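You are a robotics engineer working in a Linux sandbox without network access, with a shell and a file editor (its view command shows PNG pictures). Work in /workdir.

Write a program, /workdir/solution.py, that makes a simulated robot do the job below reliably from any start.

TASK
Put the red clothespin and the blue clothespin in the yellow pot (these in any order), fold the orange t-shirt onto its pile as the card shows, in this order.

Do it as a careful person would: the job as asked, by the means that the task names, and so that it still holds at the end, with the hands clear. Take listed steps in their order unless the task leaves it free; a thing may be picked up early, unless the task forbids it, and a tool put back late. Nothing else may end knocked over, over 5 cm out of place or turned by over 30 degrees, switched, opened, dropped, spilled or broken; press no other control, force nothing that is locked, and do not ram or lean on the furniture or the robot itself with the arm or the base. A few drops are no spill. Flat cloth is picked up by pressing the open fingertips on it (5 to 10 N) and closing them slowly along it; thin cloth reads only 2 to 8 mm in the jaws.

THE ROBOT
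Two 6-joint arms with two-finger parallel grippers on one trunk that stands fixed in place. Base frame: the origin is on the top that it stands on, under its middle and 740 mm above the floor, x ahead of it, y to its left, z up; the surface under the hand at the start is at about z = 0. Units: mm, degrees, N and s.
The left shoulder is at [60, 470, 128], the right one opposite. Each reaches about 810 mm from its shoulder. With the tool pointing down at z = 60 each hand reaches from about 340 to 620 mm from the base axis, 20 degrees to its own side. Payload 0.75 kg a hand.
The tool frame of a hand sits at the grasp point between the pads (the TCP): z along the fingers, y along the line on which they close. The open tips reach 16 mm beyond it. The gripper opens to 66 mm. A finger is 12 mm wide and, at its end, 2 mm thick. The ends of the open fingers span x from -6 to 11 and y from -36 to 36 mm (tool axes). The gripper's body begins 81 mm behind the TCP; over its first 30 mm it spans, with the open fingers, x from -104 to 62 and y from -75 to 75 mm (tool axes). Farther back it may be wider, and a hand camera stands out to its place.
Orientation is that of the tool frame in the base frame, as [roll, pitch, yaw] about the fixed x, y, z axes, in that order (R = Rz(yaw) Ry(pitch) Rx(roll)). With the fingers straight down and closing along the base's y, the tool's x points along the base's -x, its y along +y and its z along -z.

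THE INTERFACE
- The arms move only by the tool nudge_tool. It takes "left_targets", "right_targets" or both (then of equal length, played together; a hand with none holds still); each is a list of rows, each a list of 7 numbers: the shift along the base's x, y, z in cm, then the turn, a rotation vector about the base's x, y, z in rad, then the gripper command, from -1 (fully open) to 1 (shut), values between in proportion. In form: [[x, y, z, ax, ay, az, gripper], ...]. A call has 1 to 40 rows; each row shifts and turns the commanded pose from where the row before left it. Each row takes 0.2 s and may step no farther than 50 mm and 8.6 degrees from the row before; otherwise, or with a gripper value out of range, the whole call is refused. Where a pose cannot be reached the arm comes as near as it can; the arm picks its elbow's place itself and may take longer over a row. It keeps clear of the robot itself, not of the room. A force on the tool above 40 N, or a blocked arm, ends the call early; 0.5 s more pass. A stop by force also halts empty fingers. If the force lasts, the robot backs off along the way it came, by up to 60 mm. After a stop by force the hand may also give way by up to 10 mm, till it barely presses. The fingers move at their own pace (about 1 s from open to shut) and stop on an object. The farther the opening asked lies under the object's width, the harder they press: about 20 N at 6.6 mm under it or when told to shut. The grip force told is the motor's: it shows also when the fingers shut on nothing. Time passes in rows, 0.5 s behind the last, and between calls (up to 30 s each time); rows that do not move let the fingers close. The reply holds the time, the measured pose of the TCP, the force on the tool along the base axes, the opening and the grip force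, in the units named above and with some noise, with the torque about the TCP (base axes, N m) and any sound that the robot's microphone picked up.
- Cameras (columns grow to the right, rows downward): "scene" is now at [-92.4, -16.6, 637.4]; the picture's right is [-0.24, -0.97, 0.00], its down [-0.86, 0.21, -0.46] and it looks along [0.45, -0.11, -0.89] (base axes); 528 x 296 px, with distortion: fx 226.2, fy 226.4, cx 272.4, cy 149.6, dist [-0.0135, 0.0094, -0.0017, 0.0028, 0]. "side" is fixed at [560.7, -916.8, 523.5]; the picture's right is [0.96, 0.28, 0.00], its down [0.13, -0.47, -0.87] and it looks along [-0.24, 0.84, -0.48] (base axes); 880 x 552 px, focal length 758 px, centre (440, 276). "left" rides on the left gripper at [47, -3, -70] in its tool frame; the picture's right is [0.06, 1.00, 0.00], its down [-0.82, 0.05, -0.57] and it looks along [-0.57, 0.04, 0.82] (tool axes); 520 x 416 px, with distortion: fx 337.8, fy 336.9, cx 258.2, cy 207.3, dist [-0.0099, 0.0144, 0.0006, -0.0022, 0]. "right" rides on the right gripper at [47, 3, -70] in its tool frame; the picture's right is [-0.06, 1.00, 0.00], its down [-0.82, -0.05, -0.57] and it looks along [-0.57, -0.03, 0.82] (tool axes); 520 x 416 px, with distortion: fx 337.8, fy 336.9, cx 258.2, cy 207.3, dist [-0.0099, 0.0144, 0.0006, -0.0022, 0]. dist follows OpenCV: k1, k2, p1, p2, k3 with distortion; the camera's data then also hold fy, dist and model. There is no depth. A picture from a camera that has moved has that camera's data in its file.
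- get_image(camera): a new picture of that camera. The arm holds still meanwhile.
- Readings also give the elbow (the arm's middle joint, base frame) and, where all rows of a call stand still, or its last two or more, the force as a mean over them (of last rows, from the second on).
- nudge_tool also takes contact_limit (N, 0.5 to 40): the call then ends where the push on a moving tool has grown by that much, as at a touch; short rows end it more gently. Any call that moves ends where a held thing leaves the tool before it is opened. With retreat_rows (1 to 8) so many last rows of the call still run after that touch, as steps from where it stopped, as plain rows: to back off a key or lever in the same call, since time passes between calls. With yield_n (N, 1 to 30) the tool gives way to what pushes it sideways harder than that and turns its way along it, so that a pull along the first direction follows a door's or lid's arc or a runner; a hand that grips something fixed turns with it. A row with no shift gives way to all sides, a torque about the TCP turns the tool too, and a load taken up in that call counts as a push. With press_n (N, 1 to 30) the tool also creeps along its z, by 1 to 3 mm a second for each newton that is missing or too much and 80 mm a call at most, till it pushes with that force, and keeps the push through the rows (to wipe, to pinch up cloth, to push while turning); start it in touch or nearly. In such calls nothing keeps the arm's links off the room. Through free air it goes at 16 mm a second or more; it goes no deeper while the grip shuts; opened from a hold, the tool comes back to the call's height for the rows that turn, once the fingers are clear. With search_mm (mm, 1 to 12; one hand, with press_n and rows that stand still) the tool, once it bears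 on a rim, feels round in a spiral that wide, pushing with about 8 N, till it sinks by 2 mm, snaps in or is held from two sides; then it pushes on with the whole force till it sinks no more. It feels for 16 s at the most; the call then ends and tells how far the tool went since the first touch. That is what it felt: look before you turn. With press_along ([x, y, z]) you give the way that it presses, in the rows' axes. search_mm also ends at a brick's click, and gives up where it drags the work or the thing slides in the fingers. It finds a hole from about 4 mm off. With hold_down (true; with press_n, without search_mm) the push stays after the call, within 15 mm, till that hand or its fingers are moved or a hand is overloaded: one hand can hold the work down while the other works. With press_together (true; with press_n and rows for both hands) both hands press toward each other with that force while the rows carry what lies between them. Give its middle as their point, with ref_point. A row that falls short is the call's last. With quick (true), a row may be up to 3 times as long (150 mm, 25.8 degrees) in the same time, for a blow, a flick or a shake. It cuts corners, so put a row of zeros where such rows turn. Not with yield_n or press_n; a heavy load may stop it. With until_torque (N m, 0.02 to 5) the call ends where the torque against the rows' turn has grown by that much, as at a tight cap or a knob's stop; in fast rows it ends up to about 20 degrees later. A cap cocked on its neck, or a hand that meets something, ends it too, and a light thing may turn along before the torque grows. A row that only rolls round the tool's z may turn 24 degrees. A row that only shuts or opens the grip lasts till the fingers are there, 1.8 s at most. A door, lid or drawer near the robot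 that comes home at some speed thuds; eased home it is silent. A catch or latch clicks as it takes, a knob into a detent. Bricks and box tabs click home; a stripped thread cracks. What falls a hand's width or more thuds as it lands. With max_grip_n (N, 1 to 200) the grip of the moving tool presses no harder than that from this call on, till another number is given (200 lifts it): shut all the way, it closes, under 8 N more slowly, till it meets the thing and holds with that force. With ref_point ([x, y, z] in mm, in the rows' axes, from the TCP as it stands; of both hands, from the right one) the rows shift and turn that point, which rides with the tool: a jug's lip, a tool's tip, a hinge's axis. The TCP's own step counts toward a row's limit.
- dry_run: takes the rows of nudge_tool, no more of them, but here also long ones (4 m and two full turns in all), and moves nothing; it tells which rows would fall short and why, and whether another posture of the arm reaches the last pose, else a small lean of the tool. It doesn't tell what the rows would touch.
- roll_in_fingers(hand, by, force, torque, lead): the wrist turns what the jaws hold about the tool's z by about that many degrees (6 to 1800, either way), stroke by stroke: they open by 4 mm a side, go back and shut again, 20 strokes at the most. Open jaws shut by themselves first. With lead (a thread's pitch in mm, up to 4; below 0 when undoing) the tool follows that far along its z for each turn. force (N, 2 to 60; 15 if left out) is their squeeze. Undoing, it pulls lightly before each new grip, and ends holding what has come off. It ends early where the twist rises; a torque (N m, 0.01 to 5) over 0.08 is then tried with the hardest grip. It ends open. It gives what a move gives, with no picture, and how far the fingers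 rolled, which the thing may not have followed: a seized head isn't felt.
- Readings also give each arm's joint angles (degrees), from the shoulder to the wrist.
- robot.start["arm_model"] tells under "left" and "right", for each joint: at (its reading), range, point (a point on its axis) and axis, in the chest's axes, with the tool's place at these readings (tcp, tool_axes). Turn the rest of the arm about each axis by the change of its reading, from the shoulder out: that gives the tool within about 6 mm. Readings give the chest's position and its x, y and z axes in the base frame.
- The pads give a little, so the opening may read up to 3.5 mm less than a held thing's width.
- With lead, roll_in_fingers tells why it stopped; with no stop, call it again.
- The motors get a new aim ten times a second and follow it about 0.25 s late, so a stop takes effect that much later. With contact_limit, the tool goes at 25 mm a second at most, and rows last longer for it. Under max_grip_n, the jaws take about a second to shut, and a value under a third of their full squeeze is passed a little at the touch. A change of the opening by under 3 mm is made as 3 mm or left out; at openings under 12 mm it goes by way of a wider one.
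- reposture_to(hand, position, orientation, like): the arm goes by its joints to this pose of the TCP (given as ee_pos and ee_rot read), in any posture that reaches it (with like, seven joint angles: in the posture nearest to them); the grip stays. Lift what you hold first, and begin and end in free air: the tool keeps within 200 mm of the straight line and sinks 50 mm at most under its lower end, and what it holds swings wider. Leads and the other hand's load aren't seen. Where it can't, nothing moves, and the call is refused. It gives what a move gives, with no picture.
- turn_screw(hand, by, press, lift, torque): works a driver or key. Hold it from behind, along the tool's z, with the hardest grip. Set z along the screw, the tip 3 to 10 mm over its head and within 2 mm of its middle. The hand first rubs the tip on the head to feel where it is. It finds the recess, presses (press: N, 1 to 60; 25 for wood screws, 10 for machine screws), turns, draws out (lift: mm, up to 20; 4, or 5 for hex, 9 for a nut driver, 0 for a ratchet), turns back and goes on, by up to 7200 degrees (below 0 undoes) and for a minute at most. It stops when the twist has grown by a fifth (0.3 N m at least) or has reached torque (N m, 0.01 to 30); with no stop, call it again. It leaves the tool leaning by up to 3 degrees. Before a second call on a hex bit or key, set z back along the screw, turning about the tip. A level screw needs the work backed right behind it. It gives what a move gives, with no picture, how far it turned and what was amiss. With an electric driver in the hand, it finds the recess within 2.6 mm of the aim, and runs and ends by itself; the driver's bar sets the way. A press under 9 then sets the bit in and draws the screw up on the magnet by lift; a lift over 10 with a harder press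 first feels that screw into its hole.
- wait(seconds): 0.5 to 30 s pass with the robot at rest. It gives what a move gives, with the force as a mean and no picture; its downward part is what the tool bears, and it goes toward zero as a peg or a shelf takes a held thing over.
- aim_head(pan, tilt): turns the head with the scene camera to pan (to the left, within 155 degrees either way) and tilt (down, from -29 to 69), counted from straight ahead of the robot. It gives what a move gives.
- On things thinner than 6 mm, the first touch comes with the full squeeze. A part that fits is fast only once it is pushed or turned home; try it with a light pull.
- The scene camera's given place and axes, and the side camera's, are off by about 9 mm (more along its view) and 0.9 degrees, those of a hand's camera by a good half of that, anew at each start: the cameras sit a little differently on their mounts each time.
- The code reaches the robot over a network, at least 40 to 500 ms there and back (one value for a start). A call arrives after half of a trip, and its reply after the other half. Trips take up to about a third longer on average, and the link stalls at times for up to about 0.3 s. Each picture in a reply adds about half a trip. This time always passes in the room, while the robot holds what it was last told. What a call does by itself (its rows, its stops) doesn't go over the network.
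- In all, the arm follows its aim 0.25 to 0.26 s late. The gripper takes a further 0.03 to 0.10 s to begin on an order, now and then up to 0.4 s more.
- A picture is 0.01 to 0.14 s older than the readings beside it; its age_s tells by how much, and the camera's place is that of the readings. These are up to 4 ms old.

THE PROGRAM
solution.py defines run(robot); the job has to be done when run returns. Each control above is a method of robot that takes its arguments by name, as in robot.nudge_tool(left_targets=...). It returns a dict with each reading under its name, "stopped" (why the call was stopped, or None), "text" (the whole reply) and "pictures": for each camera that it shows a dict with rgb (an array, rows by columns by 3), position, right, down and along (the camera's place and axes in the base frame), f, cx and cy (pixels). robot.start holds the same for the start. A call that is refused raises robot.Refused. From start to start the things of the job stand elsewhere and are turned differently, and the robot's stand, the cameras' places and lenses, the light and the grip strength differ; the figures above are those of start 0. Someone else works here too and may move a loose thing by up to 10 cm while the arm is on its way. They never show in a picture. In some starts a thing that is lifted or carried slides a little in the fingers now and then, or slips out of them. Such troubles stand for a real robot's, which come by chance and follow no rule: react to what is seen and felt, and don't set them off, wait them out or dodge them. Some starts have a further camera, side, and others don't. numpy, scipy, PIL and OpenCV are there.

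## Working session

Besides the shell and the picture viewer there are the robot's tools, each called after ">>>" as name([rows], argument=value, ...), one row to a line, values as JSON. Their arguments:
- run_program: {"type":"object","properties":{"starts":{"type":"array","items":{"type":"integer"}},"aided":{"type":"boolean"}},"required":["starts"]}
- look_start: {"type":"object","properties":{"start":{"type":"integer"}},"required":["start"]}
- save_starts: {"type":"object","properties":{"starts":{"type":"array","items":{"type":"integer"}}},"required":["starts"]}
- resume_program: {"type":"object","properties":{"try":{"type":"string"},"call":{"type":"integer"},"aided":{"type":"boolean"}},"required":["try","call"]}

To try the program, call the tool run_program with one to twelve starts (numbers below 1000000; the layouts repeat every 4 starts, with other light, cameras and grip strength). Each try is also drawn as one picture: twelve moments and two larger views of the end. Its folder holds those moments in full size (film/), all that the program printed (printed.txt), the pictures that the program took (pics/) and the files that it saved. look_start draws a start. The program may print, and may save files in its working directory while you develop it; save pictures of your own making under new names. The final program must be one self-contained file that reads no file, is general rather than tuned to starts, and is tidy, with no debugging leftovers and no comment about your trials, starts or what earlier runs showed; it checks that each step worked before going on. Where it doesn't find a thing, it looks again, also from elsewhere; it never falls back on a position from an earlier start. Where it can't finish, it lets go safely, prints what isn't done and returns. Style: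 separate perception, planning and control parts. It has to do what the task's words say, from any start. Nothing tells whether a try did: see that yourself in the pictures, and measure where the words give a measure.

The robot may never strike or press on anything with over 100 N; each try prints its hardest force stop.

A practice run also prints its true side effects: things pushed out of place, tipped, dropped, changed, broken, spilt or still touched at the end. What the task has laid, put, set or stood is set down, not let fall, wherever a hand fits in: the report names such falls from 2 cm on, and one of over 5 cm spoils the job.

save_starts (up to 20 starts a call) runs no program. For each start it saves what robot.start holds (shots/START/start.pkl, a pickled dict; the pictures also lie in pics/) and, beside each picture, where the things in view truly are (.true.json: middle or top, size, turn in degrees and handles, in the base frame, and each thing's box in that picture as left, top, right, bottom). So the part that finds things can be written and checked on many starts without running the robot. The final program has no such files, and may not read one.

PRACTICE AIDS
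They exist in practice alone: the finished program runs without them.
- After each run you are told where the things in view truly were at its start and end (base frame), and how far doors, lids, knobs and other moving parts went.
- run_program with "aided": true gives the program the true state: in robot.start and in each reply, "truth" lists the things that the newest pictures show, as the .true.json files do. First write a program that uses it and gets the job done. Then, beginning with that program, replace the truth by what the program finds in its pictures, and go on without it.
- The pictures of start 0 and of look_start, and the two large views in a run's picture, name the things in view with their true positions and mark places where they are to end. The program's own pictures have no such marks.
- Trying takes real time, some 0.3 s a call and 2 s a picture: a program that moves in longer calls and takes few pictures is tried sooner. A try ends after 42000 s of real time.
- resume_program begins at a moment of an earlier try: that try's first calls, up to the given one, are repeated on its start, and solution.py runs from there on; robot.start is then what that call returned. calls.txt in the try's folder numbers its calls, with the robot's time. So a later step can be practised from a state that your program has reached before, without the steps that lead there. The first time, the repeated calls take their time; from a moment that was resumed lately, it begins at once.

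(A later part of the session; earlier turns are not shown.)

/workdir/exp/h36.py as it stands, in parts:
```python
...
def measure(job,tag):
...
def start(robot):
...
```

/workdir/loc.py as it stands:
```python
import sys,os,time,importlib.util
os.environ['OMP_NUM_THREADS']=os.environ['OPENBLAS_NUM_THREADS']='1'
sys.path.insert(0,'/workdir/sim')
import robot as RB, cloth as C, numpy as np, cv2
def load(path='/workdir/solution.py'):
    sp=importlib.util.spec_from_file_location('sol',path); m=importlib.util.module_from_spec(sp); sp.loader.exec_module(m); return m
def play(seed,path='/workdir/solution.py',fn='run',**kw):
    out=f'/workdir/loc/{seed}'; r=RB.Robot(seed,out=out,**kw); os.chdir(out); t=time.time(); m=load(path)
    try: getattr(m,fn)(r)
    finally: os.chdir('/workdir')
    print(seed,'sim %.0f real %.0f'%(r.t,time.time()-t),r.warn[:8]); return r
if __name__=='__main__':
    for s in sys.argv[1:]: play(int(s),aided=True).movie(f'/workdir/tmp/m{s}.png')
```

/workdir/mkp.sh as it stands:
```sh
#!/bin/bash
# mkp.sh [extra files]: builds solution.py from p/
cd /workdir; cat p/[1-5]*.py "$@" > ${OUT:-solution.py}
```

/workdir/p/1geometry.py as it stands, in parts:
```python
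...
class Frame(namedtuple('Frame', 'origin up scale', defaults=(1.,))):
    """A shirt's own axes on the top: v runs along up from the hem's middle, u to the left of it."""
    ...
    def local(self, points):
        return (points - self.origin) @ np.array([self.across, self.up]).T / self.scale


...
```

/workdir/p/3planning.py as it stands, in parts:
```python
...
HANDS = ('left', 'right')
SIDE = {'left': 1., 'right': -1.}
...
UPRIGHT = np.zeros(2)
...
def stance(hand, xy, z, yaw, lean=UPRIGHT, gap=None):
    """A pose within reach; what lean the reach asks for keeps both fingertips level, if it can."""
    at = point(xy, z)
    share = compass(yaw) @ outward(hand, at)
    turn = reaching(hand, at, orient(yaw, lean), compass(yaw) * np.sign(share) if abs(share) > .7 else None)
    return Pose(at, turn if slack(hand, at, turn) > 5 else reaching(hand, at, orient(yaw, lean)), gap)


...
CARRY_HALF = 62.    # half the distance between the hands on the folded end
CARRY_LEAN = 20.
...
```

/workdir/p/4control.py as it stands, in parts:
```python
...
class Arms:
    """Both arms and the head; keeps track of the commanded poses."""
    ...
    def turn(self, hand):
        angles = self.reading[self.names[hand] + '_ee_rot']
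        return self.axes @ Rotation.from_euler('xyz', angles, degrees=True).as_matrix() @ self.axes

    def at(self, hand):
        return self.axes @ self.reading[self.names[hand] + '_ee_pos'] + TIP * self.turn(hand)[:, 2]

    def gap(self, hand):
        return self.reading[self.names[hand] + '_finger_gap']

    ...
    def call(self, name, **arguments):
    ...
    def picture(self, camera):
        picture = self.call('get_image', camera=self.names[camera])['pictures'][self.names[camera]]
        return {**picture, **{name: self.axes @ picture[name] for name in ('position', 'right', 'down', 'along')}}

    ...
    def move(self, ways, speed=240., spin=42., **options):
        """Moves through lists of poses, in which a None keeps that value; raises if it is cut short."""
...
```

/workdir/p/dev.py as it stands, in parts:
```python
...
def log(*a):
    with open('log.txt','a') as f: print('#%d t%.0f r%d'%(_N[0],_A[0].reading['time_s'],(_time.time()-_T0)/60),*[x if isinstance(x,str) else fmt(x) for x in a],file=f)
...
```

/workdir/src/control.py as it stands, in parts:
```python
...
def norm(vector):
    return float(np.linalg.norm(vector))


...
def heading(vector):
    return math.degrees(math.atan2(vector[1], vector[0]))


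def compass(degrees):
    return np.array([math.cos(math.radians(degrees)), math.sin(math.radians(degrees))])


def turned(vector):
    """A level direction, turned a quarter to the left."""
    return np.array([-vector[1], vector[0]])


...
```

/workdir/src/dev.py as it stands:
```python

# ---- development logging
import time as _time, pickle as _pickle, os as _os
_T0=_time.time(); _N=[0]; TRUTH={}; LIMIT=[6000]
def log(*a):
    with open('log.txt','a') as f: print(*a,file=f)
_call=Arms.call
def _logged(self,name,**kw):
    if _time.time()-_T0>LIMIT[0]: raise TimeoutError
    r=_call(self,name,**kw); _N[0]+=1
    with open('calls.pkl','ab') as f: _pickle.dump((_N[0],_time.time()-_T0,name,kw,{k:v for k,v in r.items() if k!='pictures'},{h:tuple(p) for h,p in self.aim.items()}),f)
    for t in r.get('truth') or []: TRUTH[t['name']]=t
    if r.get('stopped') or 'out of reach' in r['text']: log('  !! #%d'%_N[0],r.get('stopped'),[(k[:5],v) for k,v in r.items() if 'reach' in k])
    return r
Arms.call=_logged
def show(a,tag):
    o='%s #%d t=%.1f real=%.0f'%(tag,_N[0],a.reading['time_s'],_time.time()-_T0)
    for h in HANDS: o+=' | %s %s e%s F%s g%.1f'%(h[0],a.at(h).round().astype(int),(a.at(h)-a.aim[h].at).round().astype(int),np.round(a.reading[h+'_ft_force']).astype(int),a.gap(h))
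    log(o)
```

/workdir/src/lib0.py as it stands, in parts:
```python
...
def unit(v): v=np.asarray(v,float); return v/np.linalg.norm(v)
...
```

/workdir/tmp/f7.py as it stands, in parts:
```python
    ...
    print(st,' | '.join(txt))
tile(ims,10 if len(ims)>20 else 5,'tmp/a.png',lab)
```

```bash
cd /workdir && cat p/4control.py p/dev.py p/1geometry.py; cat p/[1-5]*.py p/dev.py exp/m102.py exp/h36.py exp/e38.py | cmp - solution.py && echo "solution = e38 build"
```

```text
# ================================================================ control

ROW_TIME = .2
SAG = .02       # by how much a hand hangs below its command, for each millimetre of reach
MIRROR = np.diag([1., -1., 1.])


class Arms:
    """Both arms and the head; keeps track of the commanded poses."""

    def __init__(self, robot):
        self.robot = robot
        self.reading = robot.start
        self.axes = np.eye(3)
        self.names = {'left': 'left', 'right': 'right', 'scene': 'scene'}
        self.aim = {hand: Pose(self.at(hand), self.turn(hand), OPENING) for hand in HANDS}
        self.misses = 0     # pinches in a row that came up empty

    def mirror(self):
        """Swaps left and right in all that is read and commanded from now on."""
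        self.axes = MIRROR @ self.axes
        self.names.update(left=self.names['right'], right=self.names['left'])
        self.aim = {OTHER[hand]: Pose(MIRROR @ at, MIRROR @ turn @ MIRROR, gap)
                    for hand, (at, turn, gap) in self.aim.items()}

    def time(self):
        return self.reading['time_s']

    def turn(self, hand):
        angles = self.reading[self.names[hand] + '_ee_rot']
        return self.axes @ Rotation.from_euler('xyz', angles, degrees=True).as_matrix() @ self.axes

    def at(self, hand):
        return self.axes @ self.reading[self.names[hand] + '_ee_pos'] + TIP * self.turn(hand)[:, 2]

    def gap(self, hand):
        return self.reading[self.names[hand] + '_finger_gap']

    def holds(self, hand, least=EMPTY):
        return self.aim[hand].gap == 0 and self.gap(hand) > least

    def held(self):
        return {hand: self.aim[hand]._replace(at=self.at(hand)) for hand in HANDS}

    def call(self, name, **arguments):
        try:
            reply = getattr(self.robot, name)(**arguments)
        except self.robot.Refused as refusal:
            raise Trouble(f'{name} was refused: {refusal}')
        if 'left_ee_pos' in reply:
            self.reading = reply
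        return reply

    def picture(self, camera):
        picture = self.call('get_image', camera=self.names[camera])['pictures'][self.names[camera]]
        return {**picture, **{name: self.axes @ picture[name] for name in ('position', 'right', 'down', 'along')}}

    def aim_head(self, pan=0, tilt=60):
        self.call('aim_head', pan=pan * float(self.axes[1, 1]), tilt=tilt)

    @staticmethod
    def leg(starts, goals, speed, spin):
        """The poses, one row apart, by which the hands reach their goals together."""
        def between(start, goal, part):
            return Pose(start.at + (goal.at - start.at) * part,
                        spun(twist_between(start.turn, goal.turn) * part) @ start.turn, goal.gap)

        def rows(olds, news):
            most = 1e-3
            for hand in goals:
                old, new = olds[hand], news[hand]
                step = new.at - old.at - TIP * (new.turn - old.turn)[:, 2]
                most = max(most, norm(step) / speed, math.degrees(norm(twist_between(old.turn, new.turn))) / spin)
            return most / ROW_TIME

        fine = 3 * math.ceil(rows(starts, goals))
        path = [starts]
        for part in np.arange(1, fine + 1) / fine:
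            poses = {hand: between(starts[hand], goals[hand], part) for hand in goals}
            path.append({hand: unwound(hand, path[-1][hand], pose._replace(turn=reaching(hand, pose.at, pose.turn)))
                         for hand, pose in poses.items()})
        spent = np.cumsum([0] + [rows(old, new) for old, new in zip(path, path[1:])])
        count = math.ceil(spent[-1])
        places = np.interp(np.arange(1, count + 1) / count, spent / spent[-1], range(fine + 1))
        return [{hand: between(path[index][hand], path[index + 1][hand], place - index) for hand in goals}
                for place, index in zip(places, np.minimum(places.astype(int), fine - 1))]

    def move(self, ways, speed=240., spin=42., **options):
        """Moves through lists of poses, in which a None keeps that value; raises if it is cut short."""
        if speed > 240 or spin > 42:
            options['quick'] = True
        poses = [{hand: self.aim[hand] for hand in ways}]
        for index in range(max(map(len, ways.values()))):
            goals = {hand: Pose(*(old if new is None else new for old, new in
                                  zip(poses[-1][hand], way[index] if index < len(way) else Pose())))
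                     for hand, way in ways.items()}
            poses += self.leg(poses[-1], goals, speed, spin)
        for first in range(1, len(poses), 40):
            self.play(poses[first:first + 40], options)

    def play(self, poses, options):
        targets = {}
        for hand in poses[0]:
            track = [self.aim[hand]] + [pose[hand] for pose in poses]
            targets[self.names[hand] + '_targets'] = [
                [*(self.axes @ (new.at - old.at - TIP * (new.turn - old.turn)[:, 2]) / 10).tolist(),
                 *twist_between(self.axes @ old.turn, self.axes @ new.turn).tolist(),
                 float(np.clip(1 - 2 * new.gap / OPENING, -1, 1))]
                for old, new in zip(track, track[1:])]
        try:
            reply = self.call('nudge_tool', **targets, **options)
        except Trouble:
            reply = self.call('wait', seconds=.5)       # a call that is broken off may have been played all the same
            if any(norm(self.at(hand) - pose.at) > max(norm(self.at(hand) - self.aim[hand].at), 25)
                   for hand, pose in poses[-1].items()):
                raise
        fault = reply['stopped'] or ('a pose was out of reach' if 'out of reach' in reply['text'] else None)
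        for hand, pose in poses[-1].items():
            self.aim[hand] = Pose(self.at(hand), self.turn(hand), pose.gap) if fault or 'press_n' in options else pose
        if fault:
            raise Trouble(fault)

    def settle(self, goals, within=3.):
        """Takes out what the soft joints leave between the fingertips and their goals."""
        misses = {hand: goal - self.at(hand) for hand, goal in goals.items()}
        ways = {hand: [Pose(self.aim[hand].at + np.clip(miss, -25, 25))]
                for hand, miss in misses.items() if np.abs(miss).max() > within}
        if ways:
            self.move(ways)

    def park(self, hands=HANDS):
        """Opens the fingers, rises clear of the top's things and goes out of sight."""
        ways = {}
        for hand in hands:
            at = self.aim[hand].at
            pulled_in = 60 if norm(at - SHOULDER[hand]) > 560 else 0
            ways[hand] = [Pose(point(at[:2] - pulled_in * outward(hand, at), max(at[2], 140))), parked(hand)]
        self.move(ways, speed=300, spin=70, max_grip_n=200)

    def try_pinch(self, grasps, tries):
        """Presses the open fingertips on cloth and shuts them; tries again where they get too little."""
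        press = {'press_n': 7., 'press_along': [0, 0, -1]}
        for attempt in range(tries):
            if attempt:
                self.move({hand: [Pose(gap=grasp.gap - 10)] for hand, grasp in grasps.items()})
            self.move({hand: [stance(hand, grasp.at, z, grasp.yaw, grasp.lean, grasp.gap)
                              for z in (grasp.height + (40 if attempt else 110), grasp.height + 30, grasp.height)]
                       for hand, grasp in grasps.items()}, spin=60)
            self.settle({hand: point(grasp.at, grasp.height) for hand, grasp in grasps.items()})
            for _ in range(3):
                self.move({hand: [Pose()] * 5 for hand in grasps}, **press)
                if all(self.at(hand)[2] < grasp.height - 10 for hand, grasp in grasps.items()):
                    break
            self.move({hand: [Pose(gap=0)] for hand in grasps}, **press)
            grasps = {hand: grasp._replace(at=grasp.at + grasp.deeper, gap=min(grasp.gap + 10, OPENING),
                                           firm=max(grasp.firm - 1.2, FIRM))
                      for hand, grasp in grasps.items() if not self.holds(hand, grasp.firm)}
            if not grasps:
                return True
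            press['press_n'] += 1.5
        return False

    def pinch(self, grasps):
        self.misses = 0 if self.try_pinch(grasps, 3) else self.misses + 1
        if self.misses:
            raise Trouble('the fingers found no cloth')

    def grab(self, hand, grasp):
        """Takes the upper folds of a heap; where it is too low for that, pinches it."""
        self.move({hand: [stance(hand, grasp.at, grasp.height + z, grasp.yaw, gap=grasp.gap) for z in (130, 0)]
                         + [Pose(gap=0)]}, spin=60)
        if not self.holds(hand, FIRM):
            self.pinch({hand: grasp._replace(height=grasp.height - 22)})

    def carry(self, ways, **options):
        self.move(ways, **options)
        if not all(map(self.holds, ways)):
            raise Trouble('what was held slipped out')

    def let_go(self, hands, gap=30., aside=np.zeros(3)):
        """Opens a little, draws the fingers out from the cloth and parks."""
        self.move({hand: [Pose(gap=gap), Pose(self.aim[hand].at + aside),
                          Pose(self.aim[hand].at + aside + 25 * UP - 70 * self.aim[hand].turn[:, 2])] for hand in hands})
        self.park(hands)

    def set_down(self, y):
        """Lays what the hands still hold on the top, around a y."""
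        holding = [hand for hand in HANDS if self.holds(hand)]
        idle = [hand for hand in HANDS if hand not in holding]
        if idle:
            self.let_go(idle, OPENING)
        if holding:
            ways = {}
            for hand in holding:
                xy = np.array([220., y + (90. if len(holding) == 2 else 30.) * SIDE[hand]])
                yaw = heading(outward(hand, xy))
                ways[hand] = [Pose(self.aim[hand].at + 60 * UP), stance(hand, xy, 130, yaw), stance(hand, xy, 40, yaw)]
            self.move(ways, speed=180)
            self.let_go(holding)

    def feel_top(self, hand):
        """Lets the fingertips sink till they rest on the top; returns the height that they read there."""
        for _ in range(6):
            before = self.at(hand)[2]
            self.move({hand: [Pose()] * 6}, press_n=7., press_along=[0, 0, -1])
            height = self.at(hand)[2]
            if height < -4 or before - 2 < height < 16:
                return max(height, -2.)
        raise Trouble('the fingers do not get down to the top')

    def push(self, hand, touches, clearance):
        """Slides a thing along the top with the open fingers' ends, leaned so that they meet it low down."""
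        def pose(touch, back, height):
            at, inward = touch
            return stance(hand, at - back * inward, height, yaw + wrap(heading(inward) - yaw, 180), 32 * inward, OPENING)

        (first, inward), last = touches[0], touches[-1]
        yaw = yaw_for(hand, first, turned(inward))
        self.move({hand: [pose(touches[0], 45, height) for height in (140, 20)]}, spin=60)
        z = self.feel_top(hand) + clearance + SAG * norm(first - SHOULDER[hand][:2])
        self.move({hand: [pose(touches[0], 45, z + 8), pose(touches[0], 25, z)] + [pose(touch, 0, z) for touch in touches]},
                  speed=105)
        self.move({hand: [pose(last, 25, z + 8), pose(last, 40, 150)]})
        self.park([hand])

    def set_pin(self, hand, spot, height):
        """Lowers a held pin to the height at which it was gripped, and lets go."""
        self.settle({hand: point(spot, 62)}, 1.5)
        self.carry({hand: [Pose(self.aim[hand].at + (height + 12 - self.at(hand)[2]) * UP)]}, speed=100)
        self.settle({hand: point(spot, height + 6)}, 2)
        self.move({hand: [Pose(gap=self.gap(hand) + 9), Pose(self.aim[hand].at + 80 * UP)]})
        self.park([hand])




# ---- development logging
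import time as _time, pickle as _pickle, functools as _ft
_T0=_time.time(); _N=[0]; TRUTH={}; LIMIT=[11500]; LOCAL=[False]; _A=[None]
class Stop(Exception): pass
def fmt(x):
    if isinstance(x,np.ndarray): return 'mask%d'%area(x) if x.dtype==bool else str(np.round(x).astype(int).tolist()).replace(' ','')
    if isinstance(x,Fit): return 'fit %d o%s up%d s%.3f'%(x.score,fmt(x.frame.origin),heading(x.frame.up),x.frame.scale)
    if isinstance(x,Box): return 'box(%s %d %dx%d)'%(fmt(x.middle),heading(x.axis),x.length,x.width)
    if isinstance(x,Grasp): return 'G(%s y%d g%d)'%(fmt(x.at),x.yaw,x.gap)
    if isinstance(x,dict): return '{'+' '.join('%s:%s'%(k[0],fmt(v)) for k,v in x.items())+'}'
    if isinstance(x,(tuple,list)): return '('+' '.join(map(fmt,x))+')'
    if isinstance(x,(float,np.floating)): return '%.0f'%x
    return str(x)[:40]
def log(*a):
    with open('log.txt','a') as f: print('#%d t%.0f r%d'%(_N[0],_A[0].reading['time_s'],(_time.time()-_T0)/60),*[x if isinstance(x,str) else fmt(x) for x in a],file=f)
_call=Arms.call
def _logged(self,name,**kw):
    _A[0]=self; LOCAL[0]='setbox' in vars(type(self.robot))
    if _time.time()-_T0>LIMIT[0]: raise Stop
    r=_call(self,name,**kw); _N[0]+=1
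    with open('calls.pkl','ab') as f: _pickle.dump((_N[0],_time.time()-_T0,name,kw,{k:v for k,v in r.items() if k!='pictures'},{h:tuple(p) for h,p in self.aim.items()}),f)
    for t in r.get('truth') or []: TRUTH[t['name']]=t
    if r.get('stopped') or 'out of reach' in r['text']: log('  !!',str(r.get('stopped')),str([(k[:5],v) for k,v in r.items() if 'reach' in k]),hands())
    return r
Arms.call=_logged
def hands():
    a=_A[0]; return ' | '.join('%s %s e%s L%d g%.1f'%(h[0],fmt(a.at(h)),fmt(a.at(h)-a.aim[h].at+1e-9),math.degrees(math.acos(min(1,-a.turn(h)[2,2]))),a.gap(h)) for h in HANDS if norm(a.at(h)-parked(h).at)>40)
def snap(*cams):
    a=_A[0]
    if LOCAL[0]: return
    for c in cams:
        if c!='side' or 'side' in a.robot.start['pictures']: a.call('get_image',camera=a.names.get(c,c))
def truth():
    t=TRUTH.get('orange t-shirt')
    return '' if not t else 'T%s open %.2f top %d'%(fmt(np.array(t['own_corners']+[t['neck']])[:,:2]),t['lies_open'],t['top_z'])
def safely(f,*a,**k):
    try: f(*a,**k)
    except Stop: raise
    except Exception as e: log('HOOK',repr(e))
def watch(owner,name,after=None,before=None):
    old=getattr(owner,name) if owner else globals()[name]
    def new(*a,**k):
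        if before: safely(before,*a,**k)
        r=old(*a,**k)
        if after: safely(after,r,*a,**k)
        return r
    setattr(owner,name,new) if owner else globals().__setitem__(name,new)
watch(None,'fit_shirt',lambda r,m:log(r,m,truth()))
watch(Scene,'wrinkles',lambda r,*a:log('wrinkles %.1f'%r))
watch(None,'diagonal_drape',lambda r,l,*a:a and log('span',a,r.span,truth()))
watch(Landmarks,'track',lambda r,l,m,f,*a:log('track',r.origin,'%.1f'%heading(r.up),'neck',r.place(0,416),truth()))
watch(Scene,'way_into_pot',lambda r,s,c,h,p,q:log('way',r,s.pot(),h,[np.array(TRUTH[n]['centre']) for n in ('pot',c+' clothespin') if n in TRUTH]))
watch(Arms,'carry',lambda r,a,w,**k:snap('side') if len(w)>1 else 0)
watch(None,'lies_flat',lambda r,f,m,l:log('flat',r,[f.frame.local(p.at[:2]) for p in m.values()],'%.1f %.1f %.1f %.1f'%(f.seen('hem',1,(156,0)),f.seen('side',1),f.seen('sleeve',1),f.seen('shoulder',1))))
watch(Scene,'shows_print',lambda r,*a:log('print',r))
watch(None,'fit_camera',lambda r,p,t,q:log('camera',r[0],len(t),'res %.1f'%np.abs(View(p,*r).pixels(t)-q).mean()))
watch(Scene,'hanging_length',lambda r,*a:log('hang',r,hands(),truth()))
watch(Arms,'try_pinch',lambda r,a,g,n:(log('pinched',r,hands()),snap(*g)),lambda a,g,n:log('pinch',g))
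watch(Arms,'push',lambda r,a,*p:log('push',p[0],p[1][0][0],heading(p[1][0][1]),p[1][-1][0],heading(p[1][-1][1])))
watch(Arms,'let_go',None,lambda a,h,*r:log('let go',hands()))
watch(Job,'fold',lambda r,*a:snap('side'))
watch(Job,'track_pile',lambda r,j:log('pile',j.pile,[np.array(TRUTH[n]['centre'][:2]+[TRUTH[n]['yaw']-90]) for n in TRUTH if 'folded' in n]))
watch(None,'strip_misses',lambda r,m,f:log('strip',np.array(list(r.values()))[:,[0,4,7,10,14]],f.origin,heading(f.up),truth()))
watch(None,'packet_faults',lambda r,m,f,p:log('packet',r,[edges_at(m,f,u=u)[0] for u in (-62,0,62)],truth()))
watch(Job,'pick_pin',lambda r,j,h,c,p,z:log('pin',c,p,r,hands()))
watch(Scene,'in_pot',lambda r,s,c:log('in pot',c,r,[np.array(TRUTH[n]['centre']) for n in ('pot',c+' clothespin') if n in TRUTH]))
watch(Job,'recover',None,lambda j:log('RECOVER',hands()))
watch(None,'lay_faults',lambda r,m,p:(log('on pile',r,box_of(m).facing(p.axis),p,truth()),snap('side')))
watch(None,'drawing_misses',lambda r,m,f,g,a:log('draw',r,'goal',[p.at for p in g.values()],'at',[p.at for p in a.values()]))
watch(Job,'slide_pile',lambda r,j,g:snap('side'))
def extend(t): LIMIT[0]=max(LIMIT[0],t)
watch(Job,'lay_by_side',None,lambda *a:extend(12300))
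watch(Job,'fold',None,lambda *a:extend(13800))
watch(Job,'lay_on_pile',None,lambda *a:extend(14400))
def print(*a,_p=print,**k):
    if 'file' in k: return _p(*a,**k)
    log('>>',' '.join(map(str,a)))
_put=Job.put_pin
Job.put_pin=lambda j,*a: None if LOCAL[0] else _put(j,*a)
_run=run
def run(robot):
    try: _run(robot)
    except Stop: log('TIME')
    except Exception:
        import traceback; log('CRASH',traceback.format_exc())
"""Puts the two clothespins in the pot, then folds the orange t-shirt onto its pile.

The shirt is unfolded by hanging it from its tips, laid out face down between pot and pile, and
folded as on the card. Only one hand reaches the pile, so the pile is slid to where both hands can
lay the folded shirt on it, and slid back afterwards. Units: mm, degrees and N, in the base frame.
"""
import math
from collections import namedtuple

import cv2
import numpy as np
from scipy.optimize import least_squares
from scipy.spatial import cKDTree
from scipy.spatial.transform import Rotation


class Trouble(Exception):
    """A step that did not work."""


# ================================================================ geometry

UP = np.array([0., 0., 1.])
AHEAD, LEFT = np.eye(2)


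def norm(vector):
    return float(np.linalg.norm(vector))


def unit(vector):
    return np.asarray(vector, float) / max(norm(vector), 1e-9)


def heading(vector):
    return math.degrees(math.atan2(vector[1], vector[0]))


def compass(degrees):
    return np.array([math.cos(math.radians(degrees)), math.sin(math.radians(degrees))])


def turned(vector):
    """A level direction, turned a quarter to the left."""
    return np.array([-vector[1], vector[0]])


def wrap(degrees, period=360.):
    return (degrees + period / 2) % period - period / 2


def point(xy, z):
    return np.array([xy[0], xy[1], z], float)


def spun(vector):
    """The matrix of a rotation vector."""
    return cv2.Rodrigues(np.asarray(vector, float))[0]


def twist_between(first, second):
    return Rotation.from_matrix(second @ first.T).as_rotvec()


class Frame(namedtuple('Frame', 'origin up scale', defaults=(1.,))):
    """A shirt's own axes on the top: v runs along up from the hem's middle, u to the left of it."""

    @property
    def across(self):
        return turned(self.up)

    def way(self, *uv):
        return np.reshape(uv, (-1, 2)).squeeze() @ np.array([self.across, self.up])

    def place(self, *uv):
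        return self.origin + self.scale * self.way(*uv)

    def local(self, points):
        return (points - self.origin) @ np.array([self.across, self.up]).T / self.scale


class Line(namedtuple('Line', 'at normal')):
    def depth(self, points):
        return (points - self.at) @ self.normal

    def mirrored(self, points):
        return points - 2 * np.multiply.outer(self.depth(points), self.normal)

    def mirrored_ways(self, ways):
        return self.mirrored(self.at + ways) - self.at


class Box(namedtuple('Box', 'middle axis length width')):
    def corners(self):
        return np.array([self.middle + along * self.axis * self.length / 2 + across * turned(self.axis) * self.width / 2
                         for along, across in ((1, 1), (1, -1), (-1, -1), (-1, 1))])

    def beyond(self, points):
        """How far points lie outside the box; below zero inside it."""
        local = np.abs((points - self.middle) @ np.array([self.axis, turned(self.axis)]).T)
        return (local - [self.length / 2, self.width / 2]).max(-1)

    def facing(self, way):
        """The same box, described by the axis nearest to a direction."""
        if abs(self.axis @ way) < abs(turned(self.axis) @ way):
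            return Box(self.middle, turned(self.axis), self.width, self.length).facing(way)
        return self._replace(axis=self.axis * math.copysign(1, self.axis @ way))


solution = e38 build
```

```bash
cd /workdir && ls runs/036_start102 runs/036_start102/pics | head -60; cat runs/036_start102/log.txt | cut -c1-260 | head -50; cat tmp/l4.py; ls runs/035_start102/pics | head -5; ls runs/035_start102/pics | grep -c side
```

```text
runs/036_start102:
c_0.png
c_2.png
calls.pkl
calls.txt
film
film.png
log.txt
m_0.png
m_1.png
m_2.png
pics
printed.txt
solution.py

runs/036_start102/pics:
177_scene.json
177_scene.png
178_scene.json
178_scene.png
180_scene.json
180_scene.png
183_scene.json
183_scene.png
186_scene.json
186_scene.png
189_scene.json
189_scene.png
192_scene.json
192_scene.png
193_scene.json
193_scene.png
194_scene.json
194_scene.png
195_scene.json
195_scene.png
196_scene.json
196_scene.png
204_scene.json
204_scene.png
205_scene.json
205_scene.png
210_left.json
210_left.png
211_right.json
211_right.png
215_scene.json
215_scene.png
217_scene.json
217_scene.png
219_scene.json
219_scene.png
221_scene.json
221_scene.png
224_scene.json
224_scene.png
225_scene.json
225_scene.png
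227_right.json
227_right.png
#14 t326 r67 camera [-1,1,-3] 5 res 0.4
#15 t326 r67 CAMERA [-1.31, 0.83, -3.19] [-0.0039, 0.00895, 0.00205] 526
#16 t326 r67 track [257,211] -88.3 neck [269,-212] T[[267,-139],[275,-131],[321,-160],[231,-167],[274,-218]] open 0.25 top 50
#19 t326 r67 pile box([371,419] -7 206x172) ([369,414,-8] [359,417,-11])
#25 t350 r69 push left [383,509] -97 [336,228] -108
#26 t350 r69 pile box([305,147] -14 206x172) ([303,143,-16] [294,145,-16])
#27 t350 r69 track [258,213] -88.6 neck [268,-210] T[[267,-139],[275,-131],[321,-160],[231,-167],[274,-218]] open 0.25 top 50
#27 t350 r69 pinch {l:G([326,-26] y1 g54) r:G([202,-36] y1 g54)}
#31 t362 r71 pinched True l [325,-30,12] e[0,0,0] L27 g5.3 | r [204,-35,8] e[0,0,0] L26 g5.4
#36 t372 r78 draw {l:[4,12,10] r:[-5,14,13]} goal ([336,203,118] [305,83,118]) at ([328,200,108] [300,82,105])
#38 t375 r79 draw {l:[4,-1,1] r:[4,-1,0]} goal ([393,188,82] [362,68,82]) at ([389,195,81] [353,81,85])
#40 t377 r81 draw {l:[-1,-3,0] r:[5,-4,0]} goal ([422,180,78] [391,60,78]) at ([421,186,78] [384,73,79])
#42 t379 r82 draw {l:[-3,-3,0] r:[3,-5,0]} goal ([422,180,68] [391,60,68]) at ([423,186,70] [385,74,77])
#42 t379 r82 let go l [423,186,70] e[-6,-2,-9] L45 g4.6 | r [385,74,77] e[-10,5,-4] L56 g3.8
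#45 t386 r84 on pile (25 18 23) box([308,156] -21 217x191) box([307,146] -14 206x172) T[[198,107],[243,220],[292,229],[241,148],[219,204]] open 0.28 top 76
#45 t386 r84 >> on the pile: size off by 25 mm, edges by 18 mm, sticking out by 23 mm
#45 t386 r84 trouble the t-shirt does not lie neatly on the pile
#46 t386 r84 on pile (25 18 22) box([308,156] -22 218x191) box([307,146] -14 206x172) T[[198,107],[243,220],[292,229],[241,148],[219,204]] open 0.28 top 76
#46 t386 r84 MEASURE 0 right [-78,-76,-84,-94,-99] left [87,99,106,110,110] faults (25 18 22) corners [[91,117],[110,-85],[-100,-75],[-76,101]] hem [[-64,-91],[57,-79]] neck [35,-98] top 76
#53 t406 r85 tucked 2 [-98,-58] r [226,66,34] e[1,-5,-10] L0 g49.9
#57 t412 r87 on pile (23 19 20) box([308,156] -23 218x192) box([307,146] -14 206x172) T[[197,109],[244,221],[293,230],[242,150],[220,205]] open 0.28 top 76
#57 t412 r87 MEASURE 1 right [-78,-74,-82,-92,-96] left [89,100,108,111,110] faults (23 19 20) corners [[90,117],[110,-85],[-91,-84],[-78,99]] hem [[-63,-93],[57,-79]] neck [35,-98] top 76
#61 t424 r88 tucked 2 [-85,-59] r [228,79,51] e[0,-3,-9] L2 g49.9
#65 t430 r90 on pile (15 15 13) box([300,152] -19 218x189) box([307,146] -14 206x172) T[[192,98],[232,211],[280,223],[234,140],[209,195]] open 0.28 top 76
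#65 t430 r90 MEASURE 2 right [-80,-79,-89,-98,-97] left [85,95,100,101,99] faults (15 15 13) corners [[89,118],[111,-84],[-63,-104],[-78,99]] hem [[-61,-93],[58,-78]] neck [38,-97] top 76
# smoke test of an experiment's helper functions
import sys,os; sys.path.insert(0,'/workdir')
import loc,numpy as np
import robot as RB, cloth as C
out='/workdir/loc/2'; r=RB.Robot(2,out=out,aided=True,state=(205,-10,-90,False),noise=0.3); os.chdir(out)
m=loc.load('/workdir/solution.py'); C.J.run=lambda n:None
m.find_fingertips=lambda v,at,R:v.pixels(at); job=m.Job(r); job.get_ready(); sc=job.look(); fr=m.GUESS
m.Arms.holds=lambda s,h,l=0: s.aim[h].gap==0
body=m.drawn(fr.place(np.array([(-88,222),(88,222),(92,420),(-92,420)])))
on=m.drawn(m.Box(np.array([330,149.]),m.compass(-7),220,180).corners())
m.Scene.shirt=lambda *a:body; m.Scene.shirt_on_pile=lambda *a:on; m.Scene.shirt_on_slope=lambda *a:on; C.X[:C.N,2]=-500
m.drawing_misses=lambda *a:dict.fromkeys(m.HANDS,np.zeros(3))
r.start=job.arms.reading; r.start.setdefault('pictures',{}); m.run(r); print(r.t,[w for w in r.warn if 'presses' not in w[1]][:12]); print(open('log.txt').read()[-2500:])
000_left.json
000_left.png
000_right.json
000_right.png
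000_scene.json
2
```

```bash
cd /workdir && cat > exp/s38.py <<'E'
CAMERA=([-1.31,0.83,-3.19],[-0.0039,0.00895,0.00205],526)
def snap(*cams):
    a=_A[0]
    if LOCAL[0]: return
    for c in cams:
        if c!='side' or SIDECAM[0]:
            try: a.call('get_image',camera=a.names.get(c,c))
            except Trouble: SIDECAM[0]=False
SIDECAM=[False]
def state(tag,side=True):
    a=_A[0]; a.picture('scene')
    if side:
        SIDECAM.append(SIDECAM[-1] if len(SIDECAM)>1 else True); SIDECAM[0]=SIDECAM[-1]; snap('side'); SIDECAM[-1]=SIDECAM[0]; SIDECAM[0]=False
    t=TRUTH.get('orange t-shirt')
    if not t: return
    L,R=a.at('left'),a.at('right'); mid=(L+R)/2; across=unit((L-R)[:2]); f=Frame(mid[:2],-turned(across))
    P=np.array(t['own_corners']+[t['neck']],float); Q=np.c_[f.local(P[:,:2]),P[:,2]]
    lean=[math.degrees(math.asin(-SIDE[h]*a.turn(h)[:2,2]@across)) for h in HANDS]
    log('STATE',tag,'mid',mid,'dz %.0f span %.0f'%(L[2]-R[2],norm(L-R)),'sl',np.array(lean),'h0',Q[0],'h1',Q[1],'OPEN %.0f'%(Q[1,0]-Q[0,0]),'s2',Q[2],'s3',Q[3],'neck',Q[4],'g %.1f %.1f'%(a.gap('left'),a.gap('right')))
def vpair(middle,z,yaw,lean=UPRIGHT,half=CARRY_HALF,toe=0,sl=CARRY_LEAN):
    return {h:stance(h,middle+SIDE[h]*half*compass(yaw),z,yaw+SIDE[h]*toe,lean-SIDE[h]*sl*compass(yaw)) for h in HANDS}
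_carry=Arms.carry
E
cat > exp/e38.py <<'E'
def stepwise(a,ways,**k):
    n=len(ways['left'])
    if n==1: return _carry(a,ways,**k)
    state('held')
    for i in range(n):
        a.move({h:[w[i]] for h,w in ways.items()},**k)
        if i not in (3,5): state('way%d'%i)
        if i==6:
            L,R=ways['left'][i].at,ways['right'][i].at; mid=(L+R)/2; yaw=heading(L-R); up=-turned(compass(yaw))
            for tag,kw in (('sl32',dict(sl=32)),('sl26',dict(sl=26)),('toe+',dict(sl=26,toe=10)),('toe-',dict(sl=26,toe=-10)),('narrow',dict(sl=26,half=55)),('wide',dict(half=69)),('back',dict(lean=-25*up)),('base',{})):
                a.move({h:[p] for h,p in vpair(mid[:2],mid[2],yaw,**kw).items()},**k); state(tag)
Arms.carry=stepwise
_dm=drawing_misses
def drawing_misses(*a):
    r=_dm(*a); state('draw'); return r
def experiment(robot):
    job=start(robot); state('laid'); measure(job,'0')
E
./mkp.sh p/dev.py exp/m102.py exp/h36.py exp/s38.py exp/e38.py; rm -f loc/2/log.txt; time ./py tmp/l4.py 2>&1 | cut -c1-230 | tail -40
```

```text
63.9800000000044 [(23.8, 'hands collide'), (24.0, 'hands collide'), (24.2, 'hands collide')]
,-500] g 0.0 0.0
#32 t39 r0 STATE way6 mid [148,165,235] dz -0 span 124 sl [20,22] h0 [66,205,-500] h1 [23,-102,-500] OPEN -43 s2 [-301,-150,-500] s3 [-234,340,-500] neck [-367,109,-500] g 0.0 0.0
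#34 t40 r0 STATE sl32 mid [148,165,235] dz -0 span 124 sl [32,32] h0 [65,206,-500] h1 [23,-101,-500] OPEN -43 s2 [-301,-151,-500] s3 [-235,340,-500] neck [-368,109,-500] g 0.0 0.0
#36 t41 r0 STATE sl26 mid [148,165,235] dz -0 span 124 sl [26,26] h0 [65,206,-500] h1 [23,-101,-500] OPEN -43 s2 [-301,-151,-500] s3 [-235,340,-500] neck [-368,109,-500] g 0.0 0.0
#38 t43 r0 STATE toe+ mid [148,165,235] dz -0 span 124 sl [26,26] h0 [65,206,-500] h1 [23,-102,-500] OPEN -43 s2 [-301,-151,-500] s3 [-234,340,-500] neck [-368,109,-500] g 0.0 0.0
#40 t44 r0 STATE toe- mid [148,165,235] dz 0 span 124 sl [26,26] h0 [65,206,-500] h1 [23,-102,-500] OPEN -43 s2 [-301,-151,-500] s3 [-234,340,-500] neck [-368,109,-500] g 0.0 0.0
#42 t46 r0 STATE narrow mid [148,165,235] dz 0 span 110 sl [26,26] h0 [65,206,-500] h1 [23,-102,-500] OPEN -43 s2 [-301,-150,-500] s3 [-234,340,-500] neck [-368,109,-500] g 0.0 0.0
#44 t47 r0 STATE wide mid [148,165,235] dz -0 span 138 sl [20,20] h0 [65,206,-500] h1 [23,-101,-500] OPEN -43 s2 [-301,-150,-500] s3 [-234,340,-500] neck [-368,109,-500] g 0.0 0.0
#46 t48 r0 STATE back mid [148,165,235] dz 0 span 124 sl [19,21] h0 [65,206,-500] h1 [23,-101,-500] OPEN -43 s2 [-301,-151,-500] s3 [-235,340,-500] neck [-368,109,-500] g 0.0 0.0
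#48 t50 r0 STATE base mid [148,165,235] dz -0 span 124 sl [20,22] h0 [65,206,-500] h1 [23,-101,-500] OPEN -43 s2 [-301,-150,-500] s3 [-234,340,-500] neck [-368,109,-500] g 0.0 0.0
#50 t51 r0 STATE way7 mid [171,162,237] dz -0 span 124 sl [20,22] h0 [65,182,-500] h1 [23,-125,-500] OPEN -43 s2 [-301,-174,-500] s3 [-234,316,-500] neck [-368,85,-500] g 0.0 0.0
#52 t52 r0 STATE way8 mid [233,153,182] dz -0 span 124 sl [20,20] h0 [65,120,-500] h1 [22,-187,-500] OPEN -43 s2 [-301,-236,-500] s3 [-234,254,-500] neck [-368,23,-500] g 0.0 0.0
#60 t58 r0 let go l [435,188,68] e[0,0,0] L44 g0.0 | r [419,66,68] e[0,0,0] L53 g0.0
#63 t64 r0 STATE laid mid [200,0,285] dz -0 span 799 sl [0,0] h0 [202,160,-500] h1 [201,-150,-500] OPEN -1 s2 [-113,-242,-500] s3 [-113,253,-500] neck [-214,6,-500] g 66.0 66.0
#64 t64 r0 on pile [23,21,1] box([330,149] -7 222x181) box([320,142] -7 230x193) T[[360,202],[50,201],[-42,-113],[453,-113],[206,-214]] open 1.00 top -500
#64 t64 r0 MEASURE 0 right [-81,-82,-82,-82,-82] left [99,99,99,99,99] faults [23,21,1] 

real	0m7.544s
user	0m6.880s
sys	0m0.663s
```

>>> resume_program(try="035_start102", call=143, aided=true)

```text
start 102: the program ran to its end; ended at 417 s after 88 calls; force stops 0; side effects: tee pile was pushed out of place; picture: runs/038_start102/film.png
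truly, at the start (base frame, mm): red clothespin middle [405.0, -373.0, 9.0], turned 99.0 degrees; yellow pot top [251.0, -357.0, 4.0], turned 81.0 degrees; blue clothespin middle [386.0, -312.0, 9.0], turned 82.0 degrees; orange t-shirt middle [287.0, 14.0, 33.0], its own corners (two of the hem, then the upper outer ends) [[208.0, 7.0, 1.0], [280.0, 19.0, 1.0], [338.0, -85.0, 1.0], [233.0, 90.0, 1.0]], the middle of its top edge [373.0, -9.0, 5.0], 20% lying open; folded green t-shirt middle [369.0, 414.0, 31.0], turned 82.0 degrees; folded blue t-shirt middle [359.0, 417.0, 10.0], turned 79.0 degrees; pot middle [251.0, -357.0, 20.0], turned 81.0 degrees
truly, at the end (base frame, mm): red clothespin middle [254.0, -364.0, 13.0], turned 87.0 degrees; yellow pot top [252.0, -353.0, 4.0], turned 81.0 degrees; blue clothespin middle [253.0, -332.0, 13.0], turned 89.0 degrees; orange t-shirt middle [319.0, 150.0, 54.0], its own corners (two of the hem, then the upper outer ends) [[202.0, 70.0, 47.0], [249.0, 241.0, 48.0], [275.0, 239.0, 53.0], [244.0, 144.0, 63.0]], the middle of its top edge [216.0, 187.0, 43.0], 30% lying open; pot middle [252.0, -353.0, 20.0], turned 81.0 degrees; folded green t-shirt middle [309.0, 141.0, 31.0], turned 74.0 degrees; folded blue t-shirt middle [298.0, 143.0, 10.0], turned 74.0 degrees
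```

```bash
cd /workdir; cut -c1-250 runs/038_start102/log.txt; ls runs/038_start102/pics | tr '\n' ' '
```

```text
#1 t305 r66 track [258,211] -88.5 neck [269,-212] T[[267,-139],[275,-131],[321,-160],[231,-167],[274,-218]] open 0.25 top 50
#4 t305 r66 pile box([371,419] -7 206x172) ([369,414,-8] [359,417,-11])
#10 t327 r67 push left [382,509] -97 [337,228] -108
#11 t327 r67 pile box([309,145] -14 206x172) ([307,141,-15] [297,143,-16])
#12 t327 r68 track [260,213] -88.9 neck [268,-210] T[[267,-139],[275,-131],[321,-160],[231,-167],[274,-218]] open 0.25 top 50
#12 t327 r68 pinch {l:G([326,-26] y1 g54) r:G([202,-36] y1 g54)}
#16 t339 r71 pinched True l [328,-28,8] e[0,0,0] L27 g4.6 | r [206,-34,6] e[0,0,0] L27 g5.4
#20 t339 r72 STATE held mid [267,-31,7] dz 2 span 122 sl [18,17] h0 [-7,98,50] h1 [-1,91,43] OPEN 6 s2 [44,129,17] s3 [-43,134,6] neck [-4,187,2] g 4.6 5.4
#23 t344 r73 STATE way0 mid [260,-56,75] dz 2 span 125 sl [14,19] h0 [-5,80,52] h1 [5,73,44] OPEN 9 s2 [49,104,14] s3 [-39,110,5] neck [3,161,2] g 4.5 5.0
#26 t348 r74 STATE way1 mid [263,-92,164] dz -14 span 126 sl [8,19] h0 [-28,69,2] h1 [-8,67,3] OPEN 20 s2 [39,22,23] s3 [-49,14,23] neck [-11,63,2] g 4.5 5.0
#29 t351 r75 STATE way2 mid [262,-93,199] dz -15 span 125 sl [6,19] h0 [-55,27,14] h1 [41,28,4] OPEN 96 s2 [63,11,38] s3 [-38,-7,54] neck [-12,4,2] g 4.5 5.0
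#33 t356 r77 STATE way4 mid [202,44,213] dz -2 span 122 sl [20,18] h0 [-68,22,18] h1 [19,30,18] OPEN 88 s2 [50,24,56] s3 [-33,-7,55] neck [-11,-9,4] g 4.0 4.8
#37 t362 r79 STATE way6 mid [141,186,216] dz 11 span 124 sl [20,24] h0 [-69,23,10] h1 [40,10,23] OPEN 109 s2 [60,-1,57] s3 [-22,-11,50] neck [14,-29,7] g 3.8 4.6
#40 t364 r80 STATE sl32 mid [142,189,211] dz 20 span 122 sl [31,29] h0 [-60,24,2] h1 [44,3,26] OPEN 103 s2 [62,-2,60] s3 [-13,-8,40] neck [34,-38,10] g 3.8 4.6
#43 t367 r81 STATE sl26 mid [139,187,215] dz 7 span 126 sl [26,24] h0 [-78,24,11] h1 [38,14,22] OPEN 116 s2 [58,2,55] s3 [-27,-8,48] neck [13,-23,7] g 3.8 4.6
#46 t370 r82 STATE toe+ mid [139,188,215] dz 6 span 124 sl [25,25] h0 [-79,19,10] h1 [37,13,21] OPEN 116 s2 [57,1,54] s3 [-26,-7,48] neck [12,-21,6] g 3.8 4.6
#49 t374 r84 STATE toe- mid [139,188,216] dz 6 span 125 sl [25,24] h0 [-80,27,12] h1 [38,15,22] OPEN 118 s2 [56,1,55] s3 [-28,-8,49] neck [10,-25,7] g 3.8 4.5
#52 t377 r85 STATE narrow mid [139,189,212] dz 10 span 113 sl [25,26] h0 [-70,21,5] h1 [41,9,20] OPEN 111 s2 [58,1,53] s3 [-18,-9,44] neck [19,-31,5] g 3.8 4.5
#55 t379 r85 STATE wide mid [139,188,214] dz 9 span 135 sl [20,23] h0 [-83,25,10] h1 [48,14,22] OPEN 131 s2 [66,2,56] s3 [-26,-9,47] neck [15,-18,8] g 3.8 4.5
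#58 t383 r87 STATE back mid [140,187,216] dz 7 span 125 sl [18,20] h0 [-81,11,2] h1 [53,4,19] OPEN 135 s2 [70,-5,54] s3 [-30,-20,42] neck [16,-26,7] g 3.8 4.2
#61 t386 r88 STATE base mid [140,187,211] dz 21 span 123 sl [20,23] h0 [-82,16,2] h1 [62,17,21] OPEN 144 s2 [75,4,55] s3 [-24,-7,34] neck [27,-23,4] g 3.7 3.8
#64 t389 r89 STATE way7 mid [162,183,211] dz 17 span 124 sl [19,23] h0 [-92,14,2] h1 [61,9,20] OPEN 153 s2 [73,-2,53] s3 [-25,-12,36] neck [23,-38,4] g 3.7 3.8
#67 t392 r90 STATE way8 mid [221,167,174] dz -1 span 125 sl [19,19] h0 [-90,-46,2] h1 [60,-52,1] OPEN 150 s2 [69,-53,22] s3 [-26,-62,20] neck [4,-106,2] g 3.7 3.8
#69 t396 r91 draw {l:[2,12,9] r:[2,12,14]} goal ([340,201,118] [310,81,118]) at ([332,199,109] [303,80,104])
#71 t396 r92 STATE draw mid [318,139,107] dz 5 span 123 sl [19,18] h0 [-93,-144,4] h1 [60,-153,15] OPEN 153 s2 [68,-141,36] s3 [-27,-152,48] neck [0,-174,9] g 3.7 3.8
#73 t400 r94 draw {l:[6,0,1] r:[6,0,0]} goal ([397,187,82] [366,66,82]) at ([390,195,81] [361,76,82])
#75 t400 r95 STATE draw mid [376,136,81] dz -1 span 122 sl [17,29] h0 [-112,-180,33] h1 [58,-185,42] OPEN 170 s2 [66,-161,53] s3 [-33,-162,64] neck [-1,-192,31] g 3.5 3.8
#77 t403 r96 draw {l:[0,-4,1] r:[0,-4,0]} goal ([426,179,78] [395,59,78]) at ([427,189,77] [396,72,84])
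#79 t403 r97 STATE draw mid [412,130,80] dz -7 span 121 sl [18,36] h0 [-112,-187,48] h1 [65,-187,48] OPEN 178 s2 [71,-162,53] s3 [-29,-166,64] neck [5,-204,43] g 3.5 3.7
#81 t407 r99 draw {l:[0,-4,0] r:[0,-4,0]} goal ([426,179,68] [395,59,68]) at ([429,187,71] [395,70,76])
#83 t407 r100 STATE draw mid [412,129,73] dz -5 span 122 sl [20,34] h0 [-115,-185,48] h1 [63,-188,48] OPEN 178 s2 [69,-163,53] s3 [-31,-165,64] neck [2,-205,43] g 3.5 3.7
#83 t407 r100 let go l [429,187,71] e[-5,-1,-8] L44 g3.5 | r [395,70,76] e[-8,2,-7] L58 g3.7
#87 t415 r101 STATE laid mid [198,1,278] dz 6 span 799 sl [-1,0] h0 [69,4,47] h1 [240,50,48] OPEN 171 s2 [238,76,53] s3 [143,46,63] neck [186,17,43] g 65.9 65.6
#88 t415 r101 on pile [45,25,30] box([309,145] -20 222x210) box([311,144] -14 206x172) T[[202,70],[249,241],[275,239],[244,144],[216,187]] open 0.30 top 74
#88 t415 r101 MEASURE 0 right [-78,-81,-98,-110,-117] left [88,97,106,112,113] faults [45,25,30] corners [[82,117],[111,-95],[-111,-74],[-74,107]] hem [[-98,-83],[80,-85]] neck [19,-102] top 74
177_scene.json 177_scene.png 178_scene.json 178_scene.png 179_scene.json 179_scene.png 180_scene.json 180_scene.png 181_scene.json 181_scene.png 189_scene.json 189_scene.png 190_scene.json 190_scene.png 195_left.json 195_left.png 196_right.json 196_right.png 197_scene.json 197_scene.png 198_side.json 198_side.png 200_scene.json 200_scene.png 201_side.json 201_side.png 203_scene.json 203_scene.png 204_side.json 204_side.png 206_scene.json 206_scene.png 207_side.json 207_side.png 210_scene.json 210_scene.png 211_side.json 211_side.png 214_scene.json 214_scene.png 215_side.json 215_side.png 217_scene.json 217_scene.png 218_side.json 218_side.png 220_scene.json 220_scene.png 221_side.json 221_side.png 223_scene.json 223_scene.png 224_side.json 224_side.png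 226_scene.json 226_scene.png 227_side.json 227_side.png 229_scene.json 229_scene.png 230_side.json 230_side.png 232_scene.json 232_scene.png 233_side.json 233_side.png 235_scene.json 235_scene.png 236_side.json 236_side.png 238_scene.json 238_scene.png 239_side.json 239_side.png 241_scene.json 241_scene.png 242_side.json 242_side.png 244_scene.json 244_scene.png 245_side.json 245_side.png 247_scene.json 247_scene.png 248_scene.json 248_scene.png 249_side.json 249_side.png 251_scene.json 251_scene.png 252_scene.json 252_scene.png 253_side.json 253_side.png 255_scene.json 255_scene.png 256_scene.json 256_scene.png 257_side.json 257_side.png 259_scene.json 259_scene.png 260_scene.json 260_scene.png 261_side.json 261_side.png 264_scene.json 264_scene.png 265_side.json 265_side.png 266_scene.json 266_scene.png 
```

```bash
cd /workdir && cat > tmp/v38.py <<'E'
import sys,cv2,json,numpy as np,glob
run=sys.argv[1]; ids=sys.argv[2].split(','); cam=sys.argv[3] if len(sys.argv)>3 else 'side'
box=[int(x) for x in sys.argv[4].split(',')] if len(sys.argv)>4 else None
ims=[]
for i in ids:
    im=cv2.imread(f'runs/{run}/pics/{i}_{cam}.png')
    if box: im=im[box[1]:box[3],box[0]:box[2]]
    im=cv2.resize(im,None,fx=480/im.shape[1],fy=480/im.shape[1],interpolation=cv2.INTER_CUBIC)
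    cv2.putText(im,i,(4,16),0,.55,(255,255,0),2); ims.append(im)
while len(ims)%4: ims.append(ims[0]*0)
cv2.imwrite('tmp/a.png',np.vstack([np.hstack(ims[k:k+4]) for k in range(0,len(ims),4)]))
E
./py tmp/v38.py 038_start102 198,201,204,207,211,215,242,245 side; cat runs/038_start102/pics/207_side.json | head -30
```

```text
{"position": [931.5, 681.5, 477.9], "right": [-0.7601, 0.6499, 0.0], "down": [0.1942, 0.2272, -0.9543], "along": [-0.6202, -0.7253, -0.2989], "f": 757.9, "cx": 440.0, "cy": 276.0, "age_s": 0.044}
```

View /workdir/tmp/a.png

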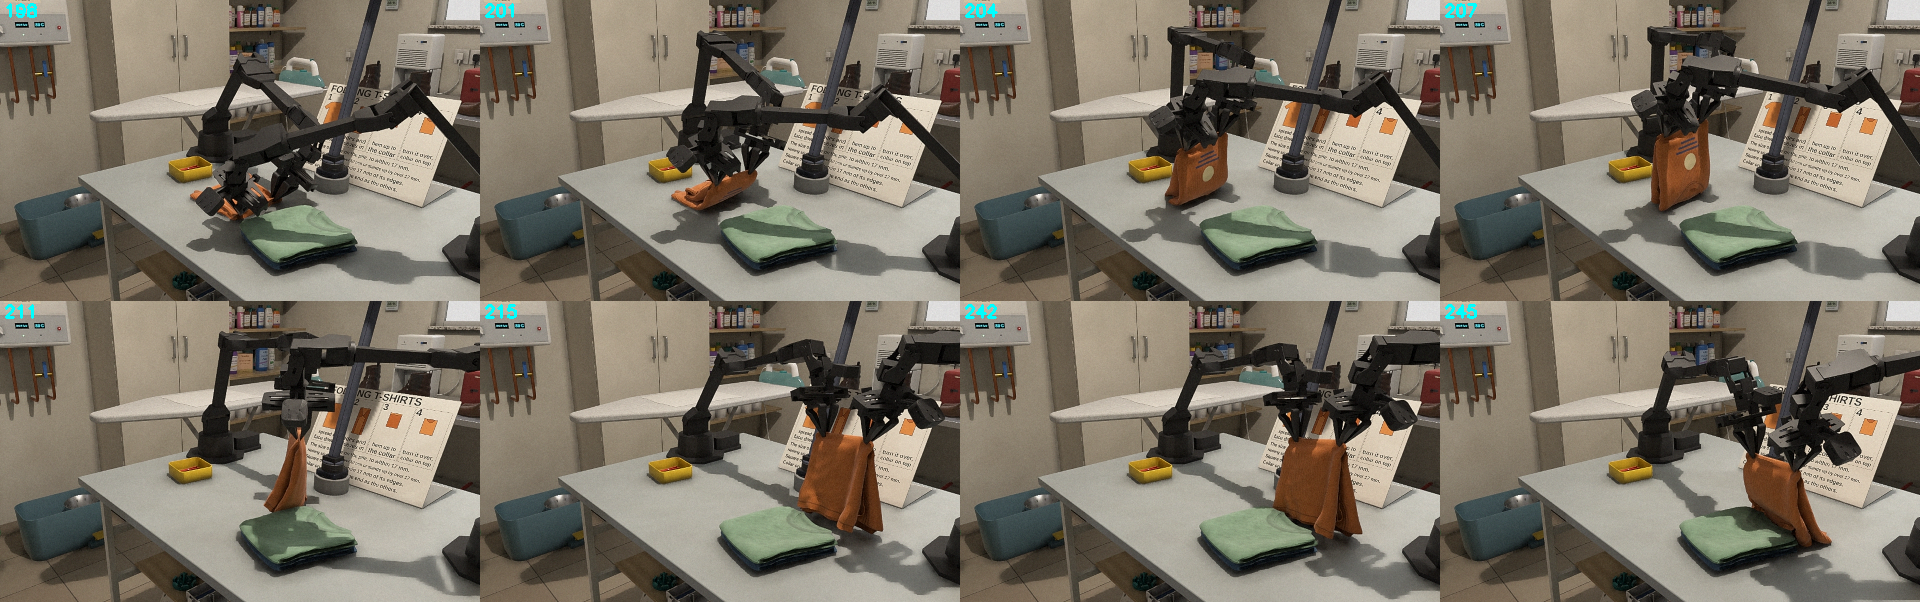

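```bash
cd /workdir && ./py tmp/v38.py 038_start102 204,207,211,215,218,242,245,249 side 330,190,710,480
```

```text
(no output)
```

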